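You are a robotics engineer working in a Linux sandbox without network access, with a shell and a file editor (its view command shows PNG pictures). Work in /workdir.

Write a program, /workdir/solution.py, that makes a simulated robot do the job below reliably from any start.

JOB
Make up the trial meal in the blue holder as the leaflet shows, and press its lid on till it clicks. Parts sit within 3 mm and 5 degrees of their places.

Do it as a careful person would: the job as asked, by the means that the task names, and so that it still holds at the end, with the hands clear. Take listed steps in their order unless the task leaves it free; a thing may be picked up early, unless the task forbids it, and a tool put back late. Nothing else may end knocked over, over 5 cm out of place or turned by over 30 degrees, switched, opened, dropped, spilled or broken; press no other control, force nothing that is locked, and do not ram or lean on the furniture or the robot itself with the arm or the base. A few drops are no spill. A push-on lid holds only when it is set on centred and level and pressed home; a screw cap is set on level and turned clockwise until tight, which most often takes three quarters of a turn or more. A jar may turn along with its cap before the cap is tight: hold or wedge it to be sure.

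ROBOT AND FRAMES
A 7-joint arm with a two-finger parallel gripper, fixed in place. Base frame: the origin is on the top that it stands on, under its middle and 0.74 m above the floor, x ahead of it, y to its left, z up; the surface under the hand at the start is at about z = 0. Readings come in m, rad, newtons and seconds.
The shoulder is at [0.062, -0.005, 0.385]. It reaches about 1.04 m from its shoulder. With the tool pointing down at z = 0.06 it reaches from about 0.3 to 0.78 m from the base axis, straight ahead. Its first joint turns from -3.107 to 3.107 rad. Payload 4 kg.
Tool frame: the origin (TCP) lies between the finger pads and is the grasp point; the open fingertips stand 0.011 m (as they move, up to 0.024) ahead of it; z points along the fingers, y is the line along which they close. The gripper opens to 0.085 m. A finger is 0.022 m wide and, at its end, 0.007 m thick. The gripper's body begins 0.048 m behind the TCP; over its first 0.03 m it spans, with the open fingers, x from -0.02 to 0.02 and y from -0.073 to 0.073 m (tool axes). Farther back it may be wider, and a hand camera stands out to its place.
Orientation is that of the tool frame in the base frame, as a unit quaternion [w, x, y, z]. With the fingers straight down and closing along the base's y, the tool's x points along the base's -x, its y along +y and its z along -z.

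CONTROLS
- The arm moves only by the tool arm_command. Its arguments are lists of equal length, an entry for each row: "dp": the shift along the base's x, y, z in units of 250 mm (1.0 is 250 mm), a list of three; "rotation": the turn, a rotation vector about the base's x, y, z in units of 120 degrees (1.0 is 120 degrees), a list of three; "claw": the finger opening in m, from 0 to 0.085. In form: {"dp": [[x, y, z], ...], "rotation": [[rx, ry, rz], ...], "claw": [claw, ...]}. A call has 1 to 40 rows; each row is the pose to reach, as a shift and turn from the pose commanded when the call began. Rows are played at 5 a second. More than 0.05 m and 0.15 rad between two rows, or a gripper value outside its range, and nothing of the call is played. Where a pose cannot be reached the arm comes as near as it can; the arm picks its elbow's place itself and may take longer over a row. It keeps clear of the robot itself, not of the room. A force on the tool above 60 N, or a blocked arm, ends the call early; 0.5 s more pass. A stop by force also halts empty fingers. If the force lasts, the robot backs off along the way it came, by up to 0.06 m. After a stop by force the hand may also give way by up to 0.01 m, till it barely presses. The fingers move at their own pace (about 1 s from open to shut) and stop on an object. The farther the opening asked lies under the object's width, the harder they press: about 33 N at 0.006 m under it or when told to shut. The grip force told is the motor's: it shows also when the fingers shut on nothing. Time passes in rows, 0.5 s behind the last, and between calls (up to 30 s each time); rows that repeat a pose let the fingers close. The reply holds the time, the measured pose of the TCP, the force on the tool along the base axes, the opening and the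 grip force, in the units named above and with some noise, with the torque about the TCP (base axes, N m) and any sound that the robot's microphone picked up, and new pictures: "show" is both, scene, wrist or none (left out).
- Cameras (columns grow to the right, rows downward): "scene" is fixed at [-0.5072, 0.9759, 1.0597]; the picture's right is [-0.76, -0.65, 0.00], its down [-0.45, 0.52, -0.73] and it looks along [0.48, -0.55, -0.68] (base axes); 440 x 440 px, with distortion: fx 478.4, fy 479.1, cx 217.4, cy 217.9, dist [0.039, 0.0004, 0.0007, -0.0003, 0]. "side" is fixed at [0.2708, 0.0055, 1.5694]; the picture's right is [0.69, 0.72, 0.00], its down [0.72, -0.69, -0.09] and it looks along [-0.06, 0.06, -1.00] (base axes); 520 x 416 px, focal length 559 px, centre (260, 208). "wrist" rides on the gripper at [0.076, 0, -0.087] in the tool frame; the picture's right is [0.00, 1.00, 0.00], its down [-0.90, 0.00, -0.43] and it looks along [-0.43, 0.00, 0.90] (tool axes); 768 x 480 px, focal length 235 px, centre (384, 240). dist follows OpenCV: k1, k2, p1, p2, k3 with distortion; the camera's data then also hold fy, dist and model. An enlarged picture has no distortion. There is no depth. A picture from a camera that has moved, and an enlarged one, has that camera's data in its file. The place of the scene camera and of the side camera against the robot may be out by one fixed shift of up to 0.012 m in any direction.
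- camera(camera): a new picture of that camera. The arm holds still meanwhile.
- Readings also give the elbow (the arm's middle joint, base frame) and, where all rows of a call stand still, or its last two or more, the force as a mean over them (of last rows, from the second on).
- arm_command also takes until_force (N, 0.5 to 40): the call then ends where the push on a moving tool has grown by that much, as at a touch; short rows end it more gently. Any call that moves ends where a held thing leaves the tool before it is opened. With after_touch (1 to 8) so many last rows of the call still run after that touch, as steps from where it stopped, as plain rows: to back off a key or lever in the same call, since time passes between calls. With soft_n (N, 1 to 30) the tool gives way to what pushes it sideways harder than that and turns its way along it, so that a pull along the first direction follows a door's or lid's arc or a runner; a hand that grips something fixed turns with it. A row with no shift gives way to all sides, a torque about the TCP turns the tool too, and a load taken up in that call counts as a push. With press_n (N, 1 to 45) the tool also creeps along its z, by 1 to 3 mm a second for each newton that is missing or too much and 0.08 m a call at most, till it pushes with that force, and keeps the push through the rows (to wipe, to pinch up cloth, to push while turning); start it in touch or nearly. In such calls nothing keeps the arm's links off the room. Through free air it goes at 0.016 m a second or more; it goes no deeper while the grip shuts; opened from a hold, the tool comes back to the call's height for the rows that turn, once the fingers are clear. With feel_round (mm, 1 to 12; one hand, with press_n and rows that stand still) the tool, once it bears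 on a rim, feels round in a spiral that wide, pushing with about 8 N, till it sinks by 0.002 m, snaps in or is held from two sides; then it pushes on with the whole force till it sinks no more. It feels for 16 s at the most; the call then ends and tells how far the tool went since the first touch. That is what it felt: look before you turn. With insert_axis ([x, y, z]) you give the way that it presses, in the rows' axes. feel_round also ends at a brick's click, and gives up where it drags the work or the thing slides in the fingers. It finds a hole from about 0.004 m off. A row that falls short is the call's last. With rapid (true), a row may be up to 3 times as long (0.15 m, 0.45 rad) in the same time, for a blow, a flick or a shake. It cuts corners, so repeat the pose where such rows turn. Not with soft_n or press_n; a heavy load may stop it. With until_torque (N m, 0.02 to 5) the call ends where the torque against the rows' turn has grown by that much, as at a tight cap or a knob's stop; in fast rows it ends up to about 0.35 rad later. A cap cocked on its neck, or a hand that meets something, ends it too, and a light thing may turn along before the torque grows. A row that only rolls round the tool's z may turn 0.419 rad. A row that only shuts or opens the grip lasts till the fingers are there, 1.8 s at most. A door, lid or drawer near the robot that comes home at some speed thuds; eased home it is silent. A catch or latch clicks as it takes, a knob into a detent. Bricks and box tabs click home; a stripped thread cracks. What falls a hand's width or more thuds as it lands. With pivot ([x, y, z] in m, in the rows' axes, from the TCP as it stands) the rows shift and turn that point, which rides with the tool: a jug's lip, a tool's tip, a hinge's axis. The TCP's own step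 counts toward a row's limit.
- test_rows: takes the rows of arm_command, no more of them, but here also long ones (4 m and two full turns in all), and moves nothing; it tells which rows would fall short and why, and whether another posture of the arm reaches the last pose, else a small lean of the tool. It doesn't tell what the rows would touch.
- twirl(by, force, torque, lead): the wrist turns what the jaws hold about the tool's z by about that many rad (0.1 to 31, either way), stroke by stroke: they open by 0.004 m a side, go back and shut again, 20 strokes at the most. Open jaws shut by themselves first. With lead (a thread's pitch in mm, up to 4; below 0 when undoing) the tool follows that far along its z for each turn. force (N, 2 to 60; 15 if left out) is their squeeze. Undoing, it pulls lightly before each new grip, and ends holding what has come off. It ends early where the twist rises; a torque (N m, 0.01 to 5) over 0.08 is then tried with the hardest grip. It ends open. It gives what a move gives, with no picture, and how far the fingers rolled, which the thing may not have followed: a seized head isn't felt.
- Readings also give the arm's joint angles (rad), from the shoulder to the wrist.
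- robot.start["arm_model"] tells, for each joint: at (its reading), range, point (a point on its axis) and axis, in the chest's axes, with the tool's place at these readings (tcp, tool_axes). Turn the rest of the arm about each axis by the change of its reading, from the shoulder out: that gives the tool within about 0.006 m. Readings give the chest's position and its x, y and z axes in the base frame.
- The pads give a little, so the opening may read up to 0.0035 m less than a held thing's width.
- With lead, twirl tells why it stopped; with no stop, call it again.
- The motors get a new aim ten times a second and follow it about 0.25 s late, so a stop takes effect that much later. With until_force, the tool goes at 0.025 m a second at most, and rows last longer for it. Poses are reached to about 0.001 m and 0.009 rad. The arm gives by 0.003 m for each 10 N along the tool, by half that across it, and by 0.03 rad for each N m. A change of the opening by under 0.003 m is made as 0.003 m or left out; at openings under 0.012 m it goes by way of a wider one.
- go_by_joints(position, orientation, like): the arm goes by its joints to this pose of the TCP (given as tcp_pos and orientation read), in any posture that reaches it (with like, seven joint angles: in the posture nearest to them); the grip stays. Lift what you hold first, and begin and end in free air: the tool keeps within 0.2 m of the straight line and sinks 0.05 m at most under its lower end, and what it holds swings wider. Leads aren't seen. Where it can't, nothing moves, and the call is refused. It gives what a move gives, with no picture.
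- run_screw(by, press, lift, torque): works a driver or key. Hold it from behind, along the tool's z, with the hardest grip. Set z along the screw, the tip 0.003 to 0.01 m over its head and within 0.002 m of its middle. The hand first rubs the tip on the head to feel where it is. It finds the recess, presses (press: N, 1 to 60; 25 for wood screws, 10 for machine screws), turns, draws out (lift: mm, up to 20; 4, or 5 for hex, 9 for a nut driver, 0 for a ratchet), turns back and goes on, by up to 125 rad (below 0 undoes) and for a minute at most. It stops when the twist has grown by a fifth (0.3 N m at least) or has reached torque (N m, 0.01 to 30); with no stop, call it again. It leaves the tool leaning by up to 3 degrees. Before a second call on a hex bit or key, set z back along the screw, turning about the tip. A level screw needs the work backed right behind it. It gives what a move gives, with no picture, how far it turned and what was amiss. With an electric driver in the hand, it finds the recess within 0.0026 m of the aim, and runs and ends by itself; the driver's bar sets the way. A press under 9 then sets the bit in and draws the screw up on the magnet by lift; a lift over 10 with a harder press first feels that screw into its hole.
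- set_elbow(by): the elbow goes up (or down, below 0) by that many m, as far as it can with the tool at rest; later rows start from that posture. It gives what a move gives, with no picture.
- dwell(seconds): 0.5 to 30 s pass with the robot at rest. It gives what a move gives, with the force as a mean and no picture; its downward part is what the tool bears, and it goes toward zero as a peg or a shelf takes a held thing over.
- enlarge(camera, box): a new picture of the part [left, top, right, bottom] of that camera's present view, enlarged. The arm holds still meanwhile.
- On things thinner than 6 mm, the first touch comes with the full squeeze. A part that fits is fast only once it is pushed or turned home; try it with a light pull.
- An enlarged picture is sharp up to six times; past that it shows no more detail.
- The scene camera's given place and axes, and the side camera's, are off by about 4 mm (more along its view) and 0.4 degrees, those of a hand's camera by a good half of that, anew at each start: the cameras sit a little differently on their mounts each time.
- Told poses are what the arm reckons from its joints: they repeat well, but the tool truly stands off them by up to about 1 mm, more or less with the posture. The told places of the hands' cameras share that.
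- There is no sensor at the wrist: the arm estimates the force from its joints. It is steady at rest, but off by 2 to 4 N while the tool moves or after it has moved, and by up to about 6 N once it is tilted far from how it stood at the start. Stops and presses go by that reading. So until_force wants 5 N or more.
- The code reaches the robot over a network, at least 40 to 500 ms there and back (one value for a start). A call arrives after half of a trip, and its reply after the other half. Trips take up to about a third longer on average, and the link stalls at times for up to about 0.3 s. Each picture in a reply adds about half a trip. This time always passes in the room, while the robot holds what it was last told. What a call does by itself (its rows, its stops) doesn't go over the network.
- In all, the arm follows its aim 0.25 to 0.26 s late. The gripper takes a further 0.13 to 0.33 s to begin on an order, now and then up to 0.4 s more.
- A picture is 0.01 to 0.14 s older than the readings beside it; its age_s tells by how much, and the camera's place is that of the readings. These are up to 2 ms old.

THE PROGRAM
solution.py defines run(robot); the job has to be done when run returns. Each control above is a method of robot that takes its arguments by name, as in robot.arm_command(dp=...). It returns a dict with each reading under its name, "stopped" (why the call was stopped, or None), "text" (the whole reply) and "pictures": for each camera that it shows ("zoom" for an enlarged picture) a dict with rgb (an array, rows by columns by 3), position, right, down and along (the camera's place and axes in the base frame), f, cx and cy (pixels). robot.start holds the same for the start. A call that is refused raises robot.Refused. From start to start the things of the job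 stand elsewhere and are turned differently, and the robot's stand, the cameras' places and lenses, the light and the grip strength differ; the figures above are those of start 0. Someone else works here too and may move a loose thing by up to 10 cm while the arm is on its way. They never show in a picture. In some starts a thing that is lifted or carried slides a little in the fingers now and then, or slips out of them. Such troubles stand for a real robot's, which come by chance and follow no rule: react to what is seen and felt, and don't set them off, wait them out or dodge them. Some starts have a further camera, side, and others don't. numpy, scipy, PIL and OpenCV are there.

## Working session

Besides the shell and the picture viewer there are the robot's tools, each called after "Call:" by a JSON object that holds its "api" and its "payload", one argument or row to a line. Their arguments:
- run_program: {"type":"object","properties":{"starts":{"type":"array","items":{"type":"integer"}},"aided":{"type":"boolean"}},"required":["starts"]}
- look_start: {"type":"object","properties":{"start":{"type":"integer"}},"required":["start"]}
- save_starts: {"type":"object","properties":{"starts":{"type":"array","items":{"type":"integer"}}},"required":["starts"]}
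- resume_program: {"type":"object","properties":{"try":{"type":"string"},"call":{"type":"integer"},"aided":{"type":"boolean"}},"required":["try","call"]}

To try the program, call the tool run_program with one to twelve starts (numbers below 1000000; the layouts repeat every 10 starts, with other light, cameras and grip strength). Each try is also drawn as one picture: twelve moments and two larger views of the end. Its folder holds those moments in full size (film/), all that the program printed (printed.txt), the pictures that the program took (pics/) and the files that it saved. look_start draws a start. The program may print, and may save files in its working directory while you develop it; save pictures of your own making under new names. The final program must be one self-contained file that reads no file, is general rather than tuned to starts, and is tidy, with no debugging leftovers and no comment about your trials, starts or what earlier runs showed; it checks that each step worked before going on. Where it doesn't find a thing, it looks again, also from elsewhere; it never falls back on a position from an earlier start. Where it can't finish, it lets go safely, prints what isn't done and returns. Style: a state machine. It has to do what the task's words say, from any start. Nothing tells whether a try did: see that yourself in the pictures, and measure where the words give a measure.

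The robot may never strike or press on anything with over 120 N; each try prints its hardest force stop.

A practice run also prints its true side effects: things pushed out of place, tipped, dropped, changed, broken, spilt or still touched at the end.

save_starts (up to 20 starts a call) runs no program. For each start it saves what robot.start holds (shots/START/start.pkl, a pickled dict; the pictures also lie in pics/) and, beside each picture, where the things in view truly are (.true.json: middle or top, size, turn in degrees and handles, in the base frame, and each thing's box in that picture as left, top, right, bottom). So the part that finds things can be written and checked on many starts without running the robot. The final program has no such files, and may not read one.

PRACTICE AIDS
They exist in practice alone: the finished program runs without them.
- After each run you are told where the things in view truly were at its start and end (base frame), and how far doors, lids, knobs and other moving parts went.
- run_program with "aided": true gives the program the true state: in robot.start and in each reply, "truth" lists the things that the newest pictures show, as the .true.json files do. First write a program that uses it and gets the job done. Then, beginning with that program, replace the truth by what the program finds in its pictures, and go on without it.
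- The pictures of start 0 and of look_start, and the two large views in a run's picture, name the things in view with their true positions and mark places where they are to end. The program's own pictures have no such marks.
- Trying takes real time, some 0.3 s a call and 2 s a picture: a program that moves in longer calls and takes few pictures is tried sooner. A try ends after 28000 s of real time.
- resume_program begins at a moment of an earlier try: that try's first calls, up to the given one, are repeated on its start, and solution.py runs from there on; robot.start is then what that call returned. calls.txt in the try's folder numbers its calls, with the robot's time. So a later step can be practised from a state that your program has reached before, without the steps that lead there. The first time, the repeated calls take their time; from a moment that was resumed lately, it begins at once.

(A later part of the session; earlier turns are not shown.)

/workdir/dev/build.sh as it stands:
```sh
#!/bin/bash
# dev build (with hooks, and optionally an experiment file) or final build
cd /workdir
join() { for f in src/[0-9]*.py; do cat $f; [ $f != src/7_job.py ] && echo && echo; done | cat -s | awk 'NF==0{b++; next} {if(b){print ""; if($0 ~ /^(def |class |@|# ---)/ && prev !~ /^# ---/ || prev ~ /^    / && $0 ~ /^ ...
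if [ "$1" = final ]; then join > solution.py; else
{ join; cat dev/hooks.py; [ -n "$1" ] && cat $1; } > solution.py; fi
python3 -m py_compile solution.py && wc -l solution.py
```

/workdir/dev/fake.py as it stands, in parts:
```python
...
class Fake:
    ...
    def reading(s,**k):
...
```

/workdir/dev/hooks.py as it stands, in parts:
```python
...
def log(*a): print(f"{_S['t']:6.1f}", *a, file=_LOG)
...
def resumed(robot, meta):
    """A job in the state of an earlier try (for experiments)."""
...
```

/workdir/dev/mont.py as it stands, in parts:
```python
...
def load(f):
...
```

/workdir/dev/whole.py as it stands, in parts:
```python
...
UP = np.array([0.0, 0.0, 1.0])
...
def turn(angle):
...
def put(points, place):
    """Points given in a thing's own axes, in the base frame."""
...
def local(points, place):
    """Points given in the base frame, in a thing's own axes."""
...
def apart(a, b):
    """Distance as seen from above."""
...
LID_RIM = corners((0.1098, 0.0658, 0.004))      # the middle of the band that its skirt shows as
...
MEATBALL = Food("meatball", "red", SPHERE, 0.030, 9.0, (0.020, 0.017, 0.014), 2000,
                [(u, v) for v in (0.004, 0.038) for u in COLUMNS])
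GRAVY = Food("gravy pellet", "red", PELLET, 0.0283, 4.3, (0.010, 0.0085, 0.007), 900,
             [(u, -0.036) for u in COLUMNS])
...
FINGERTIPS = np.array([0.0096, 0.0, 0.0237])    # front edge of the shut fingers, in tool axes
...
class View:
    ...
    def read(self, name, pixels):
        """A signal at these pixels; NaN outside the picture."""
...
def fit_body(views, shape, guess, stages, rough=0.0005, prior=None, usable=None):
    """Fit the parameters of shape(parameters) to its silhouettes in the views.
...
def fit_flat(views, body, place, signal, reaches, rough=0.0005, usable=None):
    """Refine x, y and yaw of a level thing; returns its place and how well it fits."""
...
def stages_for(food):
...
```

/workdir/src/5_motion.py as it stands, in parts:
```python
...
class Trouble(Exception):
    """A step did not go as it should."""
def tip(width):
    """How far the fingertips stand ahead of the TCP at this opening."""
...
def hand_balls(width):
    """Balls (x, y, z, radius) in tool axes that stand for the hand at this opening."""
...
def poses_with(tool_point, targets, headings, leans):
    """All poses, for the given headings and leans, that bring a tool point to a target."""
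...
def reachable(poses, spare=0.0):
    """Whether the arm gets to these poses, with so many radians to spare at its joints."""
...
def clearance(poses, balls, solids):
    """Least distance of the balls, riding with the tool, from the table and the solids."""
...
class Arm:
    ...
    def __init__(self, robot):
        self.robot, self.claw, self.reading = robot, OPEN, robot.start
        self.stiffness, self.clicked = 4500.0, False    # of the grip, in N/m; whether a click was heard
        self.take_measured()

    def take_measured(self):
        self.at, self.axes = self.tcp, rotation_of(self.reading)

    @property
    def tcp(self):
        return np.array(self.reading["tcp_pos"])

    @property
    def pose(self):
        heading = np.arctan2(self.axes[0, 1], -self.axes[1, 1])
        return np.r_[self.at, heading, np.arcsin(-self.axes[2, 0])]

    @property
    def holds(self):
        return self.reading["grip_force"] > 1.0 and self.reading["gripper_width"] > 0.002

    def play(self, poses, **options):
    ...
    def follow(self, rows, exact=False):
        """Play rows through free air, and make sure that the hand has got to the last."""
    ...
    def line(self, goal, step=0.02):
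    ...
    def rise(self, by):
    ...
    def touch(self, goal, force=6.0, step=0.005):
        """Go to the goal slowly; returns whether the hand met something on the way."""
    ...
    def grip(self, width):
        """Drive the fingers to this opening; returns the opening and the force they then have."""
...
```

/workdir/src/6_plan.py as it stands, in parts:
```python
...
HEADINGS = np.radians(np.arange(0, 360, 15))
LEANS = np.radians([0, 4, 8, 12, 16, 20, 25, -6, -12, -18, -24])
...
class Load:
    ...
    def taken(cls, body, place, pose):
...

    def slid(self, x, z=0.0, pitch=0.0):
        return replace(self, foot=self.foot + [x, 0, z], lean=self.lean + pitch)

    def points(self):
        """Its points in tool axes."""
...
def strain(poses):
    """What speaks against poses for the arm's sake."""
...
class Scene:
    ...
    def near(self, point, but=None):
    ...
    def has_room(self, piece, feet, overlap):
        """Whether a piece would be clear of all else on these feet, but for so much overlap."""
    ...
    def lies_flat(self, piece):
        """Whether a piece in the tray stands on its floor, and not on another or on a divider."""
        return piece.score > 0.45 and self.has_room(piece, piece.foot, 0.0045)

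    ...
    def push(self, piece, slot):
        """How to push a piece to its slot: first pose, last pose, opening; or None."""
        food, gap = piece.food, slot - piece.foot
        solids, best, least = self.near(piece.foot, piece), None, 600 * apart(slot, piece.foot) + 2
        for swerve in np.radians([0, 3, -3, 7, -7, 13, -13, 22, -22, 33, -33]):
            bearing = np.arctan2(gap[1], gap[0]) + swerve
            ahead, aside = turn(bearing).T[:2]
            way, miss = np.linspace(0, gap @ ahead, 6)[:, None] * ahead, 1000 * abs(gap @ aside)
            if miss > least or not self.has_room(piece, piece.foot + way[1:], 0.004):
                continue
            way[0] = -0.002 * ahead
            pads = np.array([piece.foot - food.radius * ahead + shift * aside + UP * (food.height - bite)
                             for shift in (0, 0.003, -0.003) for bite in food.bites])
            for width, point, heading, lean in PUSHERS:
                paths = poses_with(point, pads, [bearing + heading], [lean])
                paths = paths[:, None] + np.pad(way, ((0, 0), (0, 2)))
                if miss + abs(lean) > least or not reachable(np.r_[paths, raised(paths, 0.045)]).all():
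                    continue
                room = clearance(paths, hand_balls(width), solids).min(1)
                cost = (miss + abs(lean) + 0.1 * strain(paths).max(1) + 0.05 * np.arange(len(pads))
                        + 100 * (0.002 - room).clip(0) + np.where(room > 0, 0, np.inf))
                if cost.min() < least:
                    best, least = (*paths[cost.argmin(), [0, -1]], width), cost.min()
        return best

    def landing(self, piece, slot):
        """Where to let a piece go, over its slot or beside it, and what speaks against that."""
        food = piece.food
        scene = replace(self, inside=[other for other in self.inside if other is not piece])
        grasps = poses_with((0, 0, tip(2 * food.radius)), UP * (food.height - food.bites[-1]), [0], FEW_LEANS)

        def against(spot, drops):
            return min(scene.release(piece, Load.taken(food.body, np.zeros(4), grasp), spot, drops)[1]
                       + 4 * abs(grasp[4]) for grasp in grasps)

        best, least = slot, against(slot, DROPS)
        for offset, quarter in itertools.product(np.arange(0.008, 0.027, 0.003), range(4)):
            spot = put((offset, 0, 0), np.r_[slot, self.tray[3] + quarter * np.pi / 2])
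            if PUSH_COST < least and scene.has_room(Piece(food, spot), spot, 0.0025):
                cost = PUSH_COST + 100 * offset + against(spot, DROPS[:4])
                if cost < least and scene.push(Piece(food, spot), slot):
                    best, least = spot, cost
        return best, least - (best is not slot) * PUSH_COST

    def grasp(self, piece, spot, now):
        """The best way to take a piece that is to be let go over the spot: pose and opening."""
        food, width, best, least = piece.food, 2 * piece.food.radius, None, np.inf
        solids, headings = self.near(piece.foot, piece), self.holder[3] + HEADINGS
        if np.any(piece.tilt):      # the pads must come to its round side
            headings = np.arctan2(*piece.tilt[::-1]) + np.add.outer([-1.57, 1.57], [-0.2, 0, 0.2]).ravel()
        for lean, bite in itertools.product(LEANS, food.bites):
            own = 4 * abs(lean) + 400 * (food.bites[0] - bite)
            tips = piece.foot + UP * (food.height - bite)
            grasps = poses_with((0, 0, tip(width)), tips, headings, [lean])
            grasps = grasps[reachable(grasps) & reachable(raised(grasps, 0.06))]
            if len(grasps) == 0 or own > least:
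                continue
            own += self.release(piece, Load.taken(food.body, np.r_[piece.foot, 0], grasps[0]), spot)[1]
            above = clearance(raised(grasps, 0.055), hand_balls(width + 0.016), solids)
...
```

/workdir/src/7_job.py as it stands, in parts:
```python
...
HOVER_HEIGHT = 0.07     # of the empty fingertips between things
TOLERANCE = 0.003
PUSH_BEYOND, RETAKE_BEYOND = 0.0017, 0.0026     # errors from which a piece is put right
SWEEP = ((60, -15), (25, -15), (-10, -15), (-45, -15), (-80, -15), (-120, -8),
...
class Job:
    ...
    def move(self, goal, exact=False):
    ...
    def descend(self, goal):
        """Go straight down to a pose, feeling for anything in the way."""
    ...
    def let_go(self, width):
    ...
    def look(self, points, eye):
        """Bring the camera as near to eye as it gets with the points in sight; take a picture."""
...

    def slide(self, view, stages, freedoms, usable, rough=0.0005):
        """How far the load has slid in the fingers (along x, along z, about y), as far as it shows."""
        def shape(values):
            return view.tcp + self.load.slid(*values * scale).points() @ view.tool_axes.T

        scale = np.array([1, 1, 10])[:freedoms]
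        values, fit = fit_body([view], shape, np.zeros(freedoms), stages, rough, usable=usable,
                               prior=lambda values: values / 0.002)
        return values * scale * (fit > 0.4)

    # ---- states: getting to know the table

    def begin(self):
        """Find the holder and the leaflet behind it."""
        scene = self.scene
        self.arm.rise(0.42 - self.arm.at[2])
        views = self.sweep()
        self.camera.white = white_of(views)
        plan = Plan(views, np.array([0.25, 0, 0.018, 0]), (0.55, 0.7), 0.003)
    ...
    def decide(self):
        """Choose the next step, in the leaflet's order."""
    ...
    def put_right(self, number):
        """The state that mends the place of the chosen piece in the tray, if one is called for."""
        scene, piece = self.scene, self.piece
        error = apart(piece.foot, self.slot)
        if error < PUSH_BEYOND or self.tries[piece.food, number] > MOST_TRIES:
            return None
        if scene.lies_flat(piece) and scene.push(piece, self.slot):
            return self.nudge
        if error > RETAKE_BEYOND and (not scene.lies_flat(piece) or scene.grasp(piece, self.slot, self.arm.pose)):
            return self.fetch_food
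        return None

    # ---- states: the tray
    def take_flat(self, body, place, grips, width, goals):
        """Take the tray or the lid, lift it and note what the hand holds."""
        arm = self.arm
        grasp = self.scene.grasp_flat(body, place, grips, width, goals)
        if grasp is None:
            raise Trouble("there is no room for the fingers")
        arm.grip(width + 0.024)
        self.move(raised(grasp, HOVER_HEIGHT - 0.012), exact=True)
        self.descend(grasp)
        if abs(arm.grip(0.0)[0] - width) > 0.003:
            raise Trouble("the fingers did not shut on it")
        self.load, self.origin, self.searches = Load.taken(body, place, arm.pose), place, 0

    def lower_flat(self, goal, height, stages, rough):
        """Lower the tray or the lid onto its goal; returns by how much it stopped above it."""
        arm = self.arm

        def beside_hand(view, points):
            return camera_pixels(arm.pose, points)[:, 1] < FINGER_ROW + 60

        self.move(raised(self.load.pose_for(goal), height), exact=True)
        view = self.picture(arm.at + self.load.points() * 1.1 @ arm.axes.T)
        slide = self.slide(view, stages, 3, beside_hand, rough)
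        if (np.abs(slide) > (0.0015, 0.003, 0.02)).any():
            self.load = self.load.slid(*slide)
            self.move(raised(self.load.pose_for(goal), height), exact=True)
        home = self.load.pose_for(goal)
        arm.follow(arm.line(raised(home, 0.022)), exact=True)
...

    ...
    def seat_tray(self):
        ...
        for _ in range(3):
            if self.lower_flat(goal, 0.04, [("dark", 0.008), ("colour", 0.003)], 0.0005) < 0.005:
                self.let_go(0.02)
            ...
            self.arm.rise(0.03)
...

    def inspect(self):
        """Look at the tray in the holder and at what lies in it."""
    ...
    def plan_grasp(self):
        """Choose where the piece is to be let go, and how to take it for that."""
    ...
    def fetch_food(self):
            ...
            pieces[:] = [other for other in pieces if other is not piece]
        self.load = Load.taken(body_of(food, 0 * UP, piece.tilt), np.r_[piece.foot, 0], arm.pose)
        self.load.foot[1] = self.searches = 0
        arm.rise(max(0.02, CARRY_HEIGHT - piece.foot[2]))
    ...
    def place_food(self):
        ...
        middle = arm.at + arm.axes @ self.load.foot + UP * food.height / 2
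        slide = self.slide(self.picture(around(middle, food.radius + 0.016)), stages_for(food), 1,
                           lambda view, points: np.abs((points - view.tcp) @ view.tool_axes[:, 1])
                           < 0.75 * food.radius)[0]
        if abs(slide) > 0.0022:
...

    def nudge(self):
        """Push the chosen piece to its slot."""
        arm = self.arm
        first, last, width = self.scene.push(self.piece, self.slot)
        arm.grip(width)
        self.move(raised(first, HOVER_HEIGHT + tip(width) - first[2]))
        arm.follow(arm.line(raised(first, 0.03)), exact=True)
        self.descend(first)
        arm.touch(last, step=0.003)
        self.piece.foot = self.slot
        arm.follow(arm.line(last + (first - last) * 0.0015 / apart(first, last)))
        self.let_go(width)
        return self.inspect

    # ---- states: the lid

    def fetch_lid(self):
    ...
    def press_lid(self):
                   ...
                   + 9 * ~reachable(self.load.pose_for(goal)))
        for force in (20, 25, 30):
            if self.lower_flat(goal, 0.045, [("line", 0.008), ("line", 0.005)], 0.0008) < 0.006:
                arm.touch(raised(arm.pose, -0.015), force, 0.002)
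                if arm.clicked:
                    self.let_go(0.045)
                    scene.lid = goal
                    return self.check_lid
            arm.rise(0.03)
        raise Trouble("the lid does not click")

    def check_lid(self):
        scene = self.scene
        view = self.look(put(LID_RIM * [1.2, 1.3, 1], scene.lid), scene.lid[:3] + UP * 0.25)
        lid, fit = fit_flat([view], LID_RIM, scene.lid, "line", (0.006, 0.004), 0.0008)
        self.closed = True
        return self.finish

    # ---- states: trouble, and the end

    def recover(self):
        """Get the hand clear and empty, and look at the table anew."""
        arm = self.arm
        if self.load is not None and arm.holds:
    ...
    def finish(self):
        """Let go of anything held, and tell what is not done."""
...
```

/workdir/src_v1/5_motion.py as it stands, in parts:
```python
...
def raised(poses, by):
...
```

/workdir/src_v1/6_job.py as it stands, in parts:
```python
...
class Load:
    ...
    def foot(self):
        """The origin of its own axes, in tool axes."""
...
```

```bash
cd /workdir; python3 - <<'EOF'
import re
p='src/6_plan.py'; s=open(p).read()
s=s.replace("return piece.score > 0.45 and self.has_room(piece, piece.foot, 0.0045)","return piece.score > 0.45 and self.has_room(piece, piece.foot, 0.006)")
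s=s.replace('''        """How to push a piece to its slot: first pose, last pose, opening; or None."""''','''        """How to push a piece to its slot: poses to begin, end and leave at, opening; or None."""''')
s=s.replace('''                if cost.min() < least:
                    best, least = (*paths[cost.argmin(), [0, -1]], width), cost.min()
        return best
''','''                if cost.min() < least:
                    first, last = paths[cost.argmin(), [0, -1]]
                    best, least = (first, last, last - np.r_[0.0015 * ahead, 0, 0], width), cost.min()
        return best

    def touch_up(self, piece, slot):
        """The same for the tips of the shut fingers, which need no room beside the piece.

        A flat top is dragged along under them; a ball is pushed high on its side.
        """
        gap = (slot - piece.foot) * [1, 1, 0]
        bearing, start = np.arctan2(gap[1], gap[0]), 0 * gap
        if piece.food is MEATBALL:
            start = -0.0017 * turn(bearing)[:, 0]
            headings = bearing + np.radians([0, 15, -15, 30, -30])
            poses = [poses_with((0, side * 0.0138, tip(0.0) + 0.0125), piece.middle,
                                headings + side * np.pi / 2, LEANS) for side in (1, -1)]
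        else:
            poses = [poses_with((FINGERTIPS[0] * np.sign(lean), 0, tip(0.0) - 0.0013),
                                piece.foot + UP * piece.food.height, HEADINGS, [lean])
                     for lean in LEANS]
        paths = np.concatenate(poses)[:, None] + np.pad([start, gap], ((0, 0), (0, 2)))
        paths = paths[(reachable(paths) & reachable(raised(paths, 0.045))).all(1)]
        if len(paths) == 0 or not self.has_room(piece, np.linspace(piece.foot, slot, 5)[1:], 0.005):
            return None
        room = clearance(paths, hand_balls(0.0), self.near(piece.foot, piece)).min(1)
        cost = (3 * np.abs(paths[:, 0, 4]) + np.abs(np.cos(paths[:, 0, 3] - bearing)) * start.any()
                + 0.2 * strain(paths).max(1) + 300 * (0.002 - room).clip(0))
        first, last = paths[cost.argmin()]
        return (first, last, last, 0.0) if room[cost.argmin()] > -0.0015 else None

    def shove(self, piece, slot):
        """The better of the two ways to shift a piece to its slot, or None."""
        if piece.food is not MEATBALL and apart(piece.foot, slot) < 0.008:
            return self.touch_up(piece, slot) or self.push(piece, slot)
        return self.push(piece, slot) or self.touch_up(piece, slot)
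''')
open(p,'w').write(s)

p='src/5_motion.py'; s=open(p).read()
s=s.replace('''    @property
    def holds(self):''','''    @property
    def measured(self):
        return np.r_[self.tcp, self.pose[3:]]

    @property
    def holds(self):''')
open(p,'w').write(s)

p='src/7_job.py'; s=open(p).read()
s=s.replace("PUSH_BEYOND, RETAKE_BEYOND = 0.0017, 0.0026","PUSH_BEYOND, RETAKE_BEYOND = 0.0015, 0.0026")
a=s.index("    def slide(self"); b=s.index("    # ---- states: getting to know")
s=s[:a]+'''    def slide(self, view, stages, usable, rough=0.0005):
        """How far the load has slid along the pads, as far as it shows."""
        def shape(values):
            return view.tcp + self.load.slid(*values).points() @ view.tool_axes.T

        values, fit = fit_body([view], shape, [0.0], stages, rough, usable=usable,
                               prior=lambda values: values / 0.002)
        return values[0] * (fit > 0.4)

'''+s[b:]
s=s.replace('''        if scene.lies_flat(piece) and scene.push(piece, self.slot):
            return self.nudge
        if error > RETAKE_BEYOND and (not scene.lies_flat(piece) or scene.grasp(piece, self.slot, self.arm.pose)):
            return self.fetch_food
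        return None
''','''        if scene.lies_flat(piece) and scene.shove(piece, self.slot):
            return self.nudge
        if error > RETAKE_BEYOND:
            with suppress(Trouble):
                self.plan_grasp()
                return self.fetch_food
        return None
''')
s=s.replace("Load.taken(body, place, arm.pose), place, 0","Load.taken(body, place, arm.measured), place, 0")
s=s.replace("np.r_[piece.foot, 0], arm.pose)\n        self.load.foot[1]","np.r_[piece.foot, 0], arm.measured)\n        self.load.foot[1]")
s=s.replace('''        slide = self.slide(view, stages, 3, beside_hand, rough)
        if (np.abs(slide) > (0.0015, 0.003, 0.02)).any():
            self.load = self.load.slid(*slide)
''','''        slide = self.slide(view, stages, beside_hand, rough)
        if abs(slide) > 0.0015:
            self.load = self.load.slid(slide)
''')
s=s.replace('''0.0005) < 0.005:''','''0.0005) < 0.009:''')
s=s.replace('''stages_for(food), 1,
                           lambda view, points: np.abs((points - view.tcp) @ view.tool_axes[:, 1])
                           < 0.75 * food.radius)[0]''','''stages_for(food),
                           lambda view, points: np.abs((points - view.tcp) @ view.tool_axes[:, 1])
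                           < 0.75 * food.radius)''')
a=s.index("    def nudge(self"); b=s.index("    # ---- states: the lid")
s=s[:a]+'''    def nudge(self):
        """Shift the chosen piece to its slot without lifting it."""
        arm = self.arm
        first, last, away, width = self.scene.shove(self.piece, self.slot)
        arm.grip(width)
        self.move(raised(first, HOVER_HEIGHT + tip(width) - first[2]))
        arm.follow(arm.line(raised(first, 0.028)), exact=True)
        self.descend(raised(first, 0.004))
        arm.play(raised(first, [0.002, 0.001, 0, 0]))
        arm.touch(last, 8.0, 0.0015)
        self.piece.foot = self.slot
        arm.play(raised(away, [0, 0, 0.001, 0.003, 0.008]))
        self.let_go(width)
        return self.inspect

'''+s[b:]
a=s.index("        for force in (20, 25, 30):"); b=s.index("    # ---- states: trouble")
s=s[:a]+'''        for force in (20, 25, 30):
            if self.lower_flat(goal, 0.045, [("line", 0.008), ("line", 0.005)], 0.0008) < 0.004:
                arm.touch(raised(arm.pose, -0.015), force, 0.002)
            if not arm.clicked:     # it bears on the rim: feel round for where it sinks
                arm.play([arm.pose] * 10, press_n=force, feel_round=4, insert_axis=[0, 0, -1])
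                arm.take_measured()
            if arm.clicked:
                self.let_go(0.045)
                scene.lid = goal
                return self.check_lid
            arm.rise(0.03)
        raise Trouble("the lid does not click")

    def check_lid(self):
        """See that the lid, with the hand off it, sits squarely on the tray."""
        scene = self.scene
        view = self.look(put(LID_RIM * [1.2, 1.3, 1], scene.lid), scene.lid[:3] + UP * 0.25)
        lid, fit = fit_flat([view], LID_RIM, scene.lid, "line", (0.006, 0.004), 0.0008)
        self.closed = fit > 0.4 and apart(lid, scene.tray) < TOLERANCE
        return self.finish

'''+s[b:]
open(p,'w').write(s)
p='src/6_plan.py'; s=open(p).read()
s=s.replace('''    def slid(self, x, z=0.0, pitch=0.0):
        return replace(self, foot=self.foot + [x, 0, z], lean=self.lean + pitch)''','''    def slid(self, by):
        return replace(self, foot=self.foot + [by, 0, 0])''')
open(p,'w').write(s)
EOF
cat > dev/e3.py <<'EOF'
META = {'shift': [0.000174, -0.0007, -0.000148], 'error': [0.001477, -0.000605, -3.1e-05, 0.002802, 0.004268, 0.001986], 'white': [0.9701089859008789, 1.0328949689865112, 1.0], 'holder': [0.239583, 0.199942, 0.0, 4.713212], 'tray': [0.239263, 0.200141, 0.008, 4.713034], 'lid': [0.298515, -0.021259, 0.0, 6.284009], 'leaflet': [0.483697, 0.18782, 0.0, 4.852015], 'width': 0.0341}
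OFFSET = [0.003, -0.0025, 0, 0.015]
def _run(robot):
    j = resumed(robot, META); c = j.scene; arm = j.arm
    j.inspect()
    for p in c.inside:
        if p.food.signal == 'red': p.food = GRAVY if local(p.foot, c.tray)[1] < -0.015 else MEATBALL
    j.inspect()
    st = j.decide(); n = 0
    while st.__name__ != 'fetch_lid' and n < 30: st = st(); n += 1
    j.fetch_lid()
    true = c.tray.copy(); c.tray = c.tray + OFFSET
    f = arm.play
    def play(poses, **o):
        r = f(poses, **o)
        if 'feel_round' in o: log('FEEL', arm.reading['text'])
        return r
    arm.play = play
    j.press_lid(); c.tray = true; c.lid = c.lid - OFFSET
    j.check_lid(); log('closed', j.closed); j.finish()
EOF
dev/build.sh dev/e3.py; sed -n 1,60p dev/d1.py
```

```text
1816 solution.py
from fake import *
import whole as W
old=W.route
def r2(a,b,balls,solids):
    r=old(a,b,balls,solids)
    if r is None:
        print('NO ROUTE',a,b,'reach',reachable(np.array([a,b])),posture(np.array([a,b])),'clear',clearance(np.array([a,b]),balls,solids))
        rows=rows_through([polar(a),polar(b)],0.015); print(reachable(rows)*1,clearance(rows,balls,solids))
    return r
W.route=r2
go(int(sys.argv[1]),0)
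```

Call:
{"api": "resume_program", "payload": {
  "try": "016_start40",
  "call": 614,
  "aided": true
}}

```text
start 40: the program ran to its end; ended at 1248 s after 57 calls; force stops 0; side effects: none; picture: runs/020_start40/film.png
truly, at the start (base frame, m): four-part tray middle [0.199, 0.423, 0.019], turned 1.0 degrees; frozen meatball middle [0.106, 0.678, 0.025], turned 57.0 degrees; frozen meatball middle [0.127, 0.619, 0.025], turned 115.0 degrees; frozen meatball middle [0.354, 0.442, 0.015], turned -57.0 degrees; frozen meatball middle [0.418, 0.423, 0.015], turned 11.0 degrees; frozen meatball middle [0.011, 0.453, 0.015], turned 4.0 degrees; frozen meatball middle [0.509, 0.543, 0.015], turned -48.0 degrees; gravy pellet middle [0.472, -0.136, 0.01], turned -159.0 degrees; gravy pellet middle [0.43, -0.189, 0.01], turned 180.0 degrees; gravy pellet middle [0.313, -0.138, 0.02], turned 14.0 degrees; rice portion middle [0.341, -0.268, 0.02], turned -29.0 degrees; rice portion middle [0.057, -0.2, 0.012], turned -4.0 degrees; pea portion middle [0.173, -0.313, 0.011], turned 148.0 degrees; pea portion middle [0.455, -0.242, 0.011], turned -39.0 degrees; pea portion middle [0.222, -0.198, 0.021], turned 121.0 degrees; clear lid middle [0.3, -0.02, 0.013], turned 0.0 degrees
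truly, at the end (base frame, m): four-part tray middle [0.239, 0.2, 0.027], turned -90.0 degrees; frozen meatball middle [0.243, 0.217, 0.027], turned 9.0 degrees; frozen meatball middle [0.243, 0.249, 0.027], turned 86.0 degrees; frozen meatball middle [0.276, 0.217, 0.027], turned -113.0 degrees; frozen meatball middle [0.277, 0.283, 0.027], turned -37.0 degrees; frozen meatball middle [0.277, 0.25, 0.027], turned -84.0 degrees; frozen meatball middle [0.243, 0.283, 0.027], turned -4.0 degrees; gravy pellet middle [0.203, 0.249, 0.021], turned -144.0 degrees; gravy pellet middle [0.203, 0.216, 0.021], turned -137.0 degrees; gravy pellet middle [0.203, 0.282, 0.021], turned 43.0 degrees; rice portion middle [0.266, 0.169, 0.024], turned 15.0 degrees; rice portion middle [0.211, 0.17, 0.024], turned 85.0 degrees; pea portion middle [0.277, 0.12, 0.023], turned -39.0 degrees; pea portion middle [0.24, 0.119, 0.023], turned 69.0 degrees; pea portion middle [0.201, 0.12, 0.023], turned -114.0 degrees; clear lid middle [0.239, 0.2, 0.052], turned 90.0 degrees
The meal is made up and its lid is on.
```

```bash
cd /workdir; cut -c1-600 runs/020_start40/log.txt | sed 's/ q \[[^]]*\]//' | tail -75
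```

```text
1163.7   #13 arm 5  [0.2029, 0.2821, 0.0938] w 0.0 19.0 F [-0.5, -0.8, -1.4]   
1163.7 STATE inspect ('gravy pellet', array([0.2034, 0.2824, 0.012 ]))
1167.5   #14 arm 16  [0.306, 0.2, 0.1833] w 0.0 18.9 F [-0.6, 1.4, -0.7]   
1167.5   #15 PIC p0015_inspect
1167.5  tray [-0.4 -0.4] 0.0 err [ 0.2 -0.7] z 0.008 tilt 0 yaw -90.0
1167.5  inside 14 m0[-0.3, -0.2] m1[-0.7, -1.2] m2[0.2, -0.7] m3[-0.9, 0.1] m4[-0.7, 0.1] m5[-0.5, 0.2] g0[0.7, 0.1] g1[-0.3, -0.4] g2[-0.3, -0.4] r0[-0.1, -1.3] r1[0.4, -0.4] p0[-0.5, -1.0] p1[-1.0, 0.7] p2[-0.7, -2.4]
1167.5 STATE nudge ('pea portion', array([0.237 , 0.1208, 0.012 ]))
1169.3   #16 arm 3  [0.3058, 0.2, 0.1832] w 0.0 18.9 F [-0.6, 1.4, -0.6]   
1174.7   #17 arm 24  [0.2435, 0.13, 0.1045] w 0.0 18.9 F [0.3, 0.2, 0.1]   
1176.3   #18 arm 5  [0.2338, 0.1212, 0.0934] w 0.0 19.1 F [1.1, 0.7, 0.5]   
1177.7   #19 arm 4  [0.2338, 0.1206, 0.0857] w 0.0 18.8 F [0.7, -0.3, 1.0]   
1179.3   #20 arm 5 {'until_force': 6.0} [0.2336, 0.1204, 0.0621] w 0.0 19.4 F [-0.4, -0.4, 1.1]   
1180.7   #21 arm 4  [0.2337, 0.1207, 0.0592] w 0.0 15.3 F [-0.4, -0.7, 4.8]   
1181.7   #22 arm 2 {'until_force': 8.0} [0.2356, 0.1202, 0.0591] w 0.0 15.4 F [-1.6, 0.4, 4.4]   
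1183.3   #23 arm 5  [0.2362, 0.1196, 0.0664] w 0.0 19.8 F [0.2, -0.1, -1.5]   
1184.5   #24 arm 3  [0.2364, 0.1197, 0.0662] w 0.0 18.8 F [0.4, 0.0, -1.6]   
1186.1   #25 arm 5  [0.2365, 0.12, 0.0936] w 0.0 19.4 F [0.4, 0.4, -2.1]   
1186.1 STATE inspect ('pea portion', array([0.2395, 0.1201, 0.012 ]))
1189.7   #26 arm 8  [0.1844, 0.2218, 0.1911] w 0.0 18.9 F [0.0, -1.0, -0.1]   
1189.7   #27 PIC p0027_inspect
1189.7  tray [-1.1 -0.8] 0.1 err [-1.2  1. ] z 0.008 tilt 0 yaw -90.0
1189.7  inside 14 m0[0.3, -0.2] m1[0.1, -1.2] m2[0.9, -0.7] m3[-0.2, 0.1] m4[-0.1, 0.0] m5[0.1, 0.3] g0[0.7, -0.8] g1[0.5, -0.4] g2[0.5, -0.4] r0[0.6, -1.3] r1[0.9, -0.5] p0[0.1, -0.9] p1[-0.0, 0.6] p2[0.8, 0.6]
1189.7 STATE fetch_lid 
1194.1   #28 arm 16  [0.3587, 0.0546, 0.1826] w 0.0 19.0 F [0.3, 1.4, -0.2]   
1194.1   #29 PIC p0029_fetch_lid
1197.0   #30 go_ 0  [0.3584, 0.0542, 0.183] w 0.0 19.4 F [-1.5, 0.2, -1.0]   
1199.2   #31 arm 8  [0.2974, 0.0234, 0.2231] w 0.0 19.0 F [1.9, 0.6, -0.3]   
1199.2   #32 PIC p0032_fetch_lid
1201.4   #33 arm 3  [0.2975, 0.0233, 0.2229] w 0.0455 0.0 F [1.8, 0.7, -0.3]   
1206.1   #34 arm 20  [0.3102, -0.0193, 0.0939] w 0.0455 0.1 F [-1.5, 1.0, 0.3]   
1209.1   #35 arm 12 {'until_force': 6.0} [0.3106, -0.0194, 0.0363] w 0.0455 0.0 F [0.5, 0.0, 1.4]   
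1211.0   #36 arm 3  [0.3104, -0.0195, 0.0362] w 0.022 24.8 F [-0.4, -1.2, 2.4]   
1213.0   #37 arm 7  [0.3101, -0.0192, 0.0963] w 0.022 25.0 F [-0.6, 0.1, -2.2]   
1213.0 STATE press_lid 
1216.9   #38 arm 16  [0.2422, 0.2094, 0.1203] w 0.022 24.7 F [1.4, -1.9, -0.7]   
1217.7   #39 arm 1  [0.2422, 0.2093, 0.1203] w 0.022 24.7 F [1.4, -1.9, -0.8]   
1219.0   #40 arm 4  [0.2412, 0.2096, 0.1202] w 0.022 25.1 F [0.8, 0.2, 0.0]   
1219.8   #41 arm 1  [0.2412, 0.2096, 0.1202] w 0.022 24.8 F [0.9, 0.2, -0.1]   
1221.2   #42 arm 4  [0.2418, 0.208, 0.1199] w 0.022 24.6 F [-0.3, 1.2, -0.7]   
1222.0   #43 arm 1  [0.2418, 0.208, 0.1199] w 0.022 24.6 F [-0.2, 1.1, -0.7]   
1222.0   #44 PIC p0044_press_lid
1222.0    slide 1.7
1223.7   #45 arm 4  [0.2417, 0.2073, 0.1209] w 0.022 24.7 F [0.8, 0.0, -0.1]   
1225.3   #46 arm 5  [0.241, 0.2071, 0.0976] w 0.022 25.3 F [-0.3, -0.6, 1.3]   
1226.1   #47 arm 1  [0.2412, 0.2074, 0.0977] w 0.022 25.5 F [-0.4, -0.5, 1.2]   
1227.5   #48 arm 4  [0.2422, 0.2073, 0.0969] w 0.022 25.0 F [-0.8, -0.7, 0.7]   
1228.2   #49 arm 1  [0.2423, 0.2075, 0.097] w 0.022 24.9 F [-0.8, -0.7, 0.6]   
1229.6   #50 arm 4  [0.2414, 0.2076, 0.0974] w 0.022 25.0 F [-0.2, 0.6, 0.2]   
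1231.3   #51 arm 6 {'until_force': 6.0} [0.2402, 0.2071, 0.0819] w 0.022 24.7 F [-0.9, 0.0, 2.3] stopped in row 5: the force on the tool changed by as much as was aske  
1231.3    lower_flat 6.5
1240.5   #52 arm 10 {'press_n': 20, 'feel_round': 4, 'insert_axis': [0, 0, -1]} [0.2389, 0.2109, 0.0747] w 0.022 24.8 F [-0.4, -1.7, 2.1] stopped in row 10: it sank and bears again, or is held from two sides; snap 
1240.5 FEEL time_s: 1240.5
tcp_pos: [0.2389, 0.2109, 0.0747]
orientation: [0.046, 0.706, 0.706, -0.044]
wrist_force: [-0.4, -1.7, 2.1]
mean force: [0.46, -0.87, 9.45]
wrist_torque: [0.18, 0.19, -0.03]
gripper_width: 0.022
grip_force: 24.8
joint angles: [0.731, 0.773, -0.295, 2.32, 1.026, 0.332, -0.401]
elbow: [0.281, 0.1909, 0.6869]
joints allow a turn about the tool's z of: [5.061, -3.84]
the tool went since the first touch: [-0.0017, 0.0037, -0.0071]
chest position: [-0.0001, -0.0001, 0.3849]
chest axes: [[1.0, 0.0, 0.0], [0.0, 1.0, 0.0], [0.0, 0.0, 1.0]]
heard: snap
stopped in row 10: it sank and bears again, or is held from two sides; the commanded pose is now the measured one
1241.7   #53 arm 3  [0.2388, 0.2109, 0.0747] w 0.0449 0.0 F [-0.7, -1.4, 1.0]   
1243.1   #54 arm 4  [0.2385, 0.2108, 0.0914] w 0.0449 0.0 F [0.0, -0.4, 0.1]   
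1243.1 STATE check_lid 
1247.0   #55 arm 16  [0.3146, 0.2009, 0.2021] w 0.0449 0.1 F [-1.0, 0.6, -1.2]   
1247.0   #56 PIC p0056_check_lid
1247.0 closed True
1247.0 STATE finish 
1248.4   #57 arm 3  [0.3145, 0.2009, 0.2021] w 0.0449 0.2 F [-0.9, 0.6, -1.2]   
```

```bash
cd /workdir; dev/build.sh
```

```text
1796 solution.py
```

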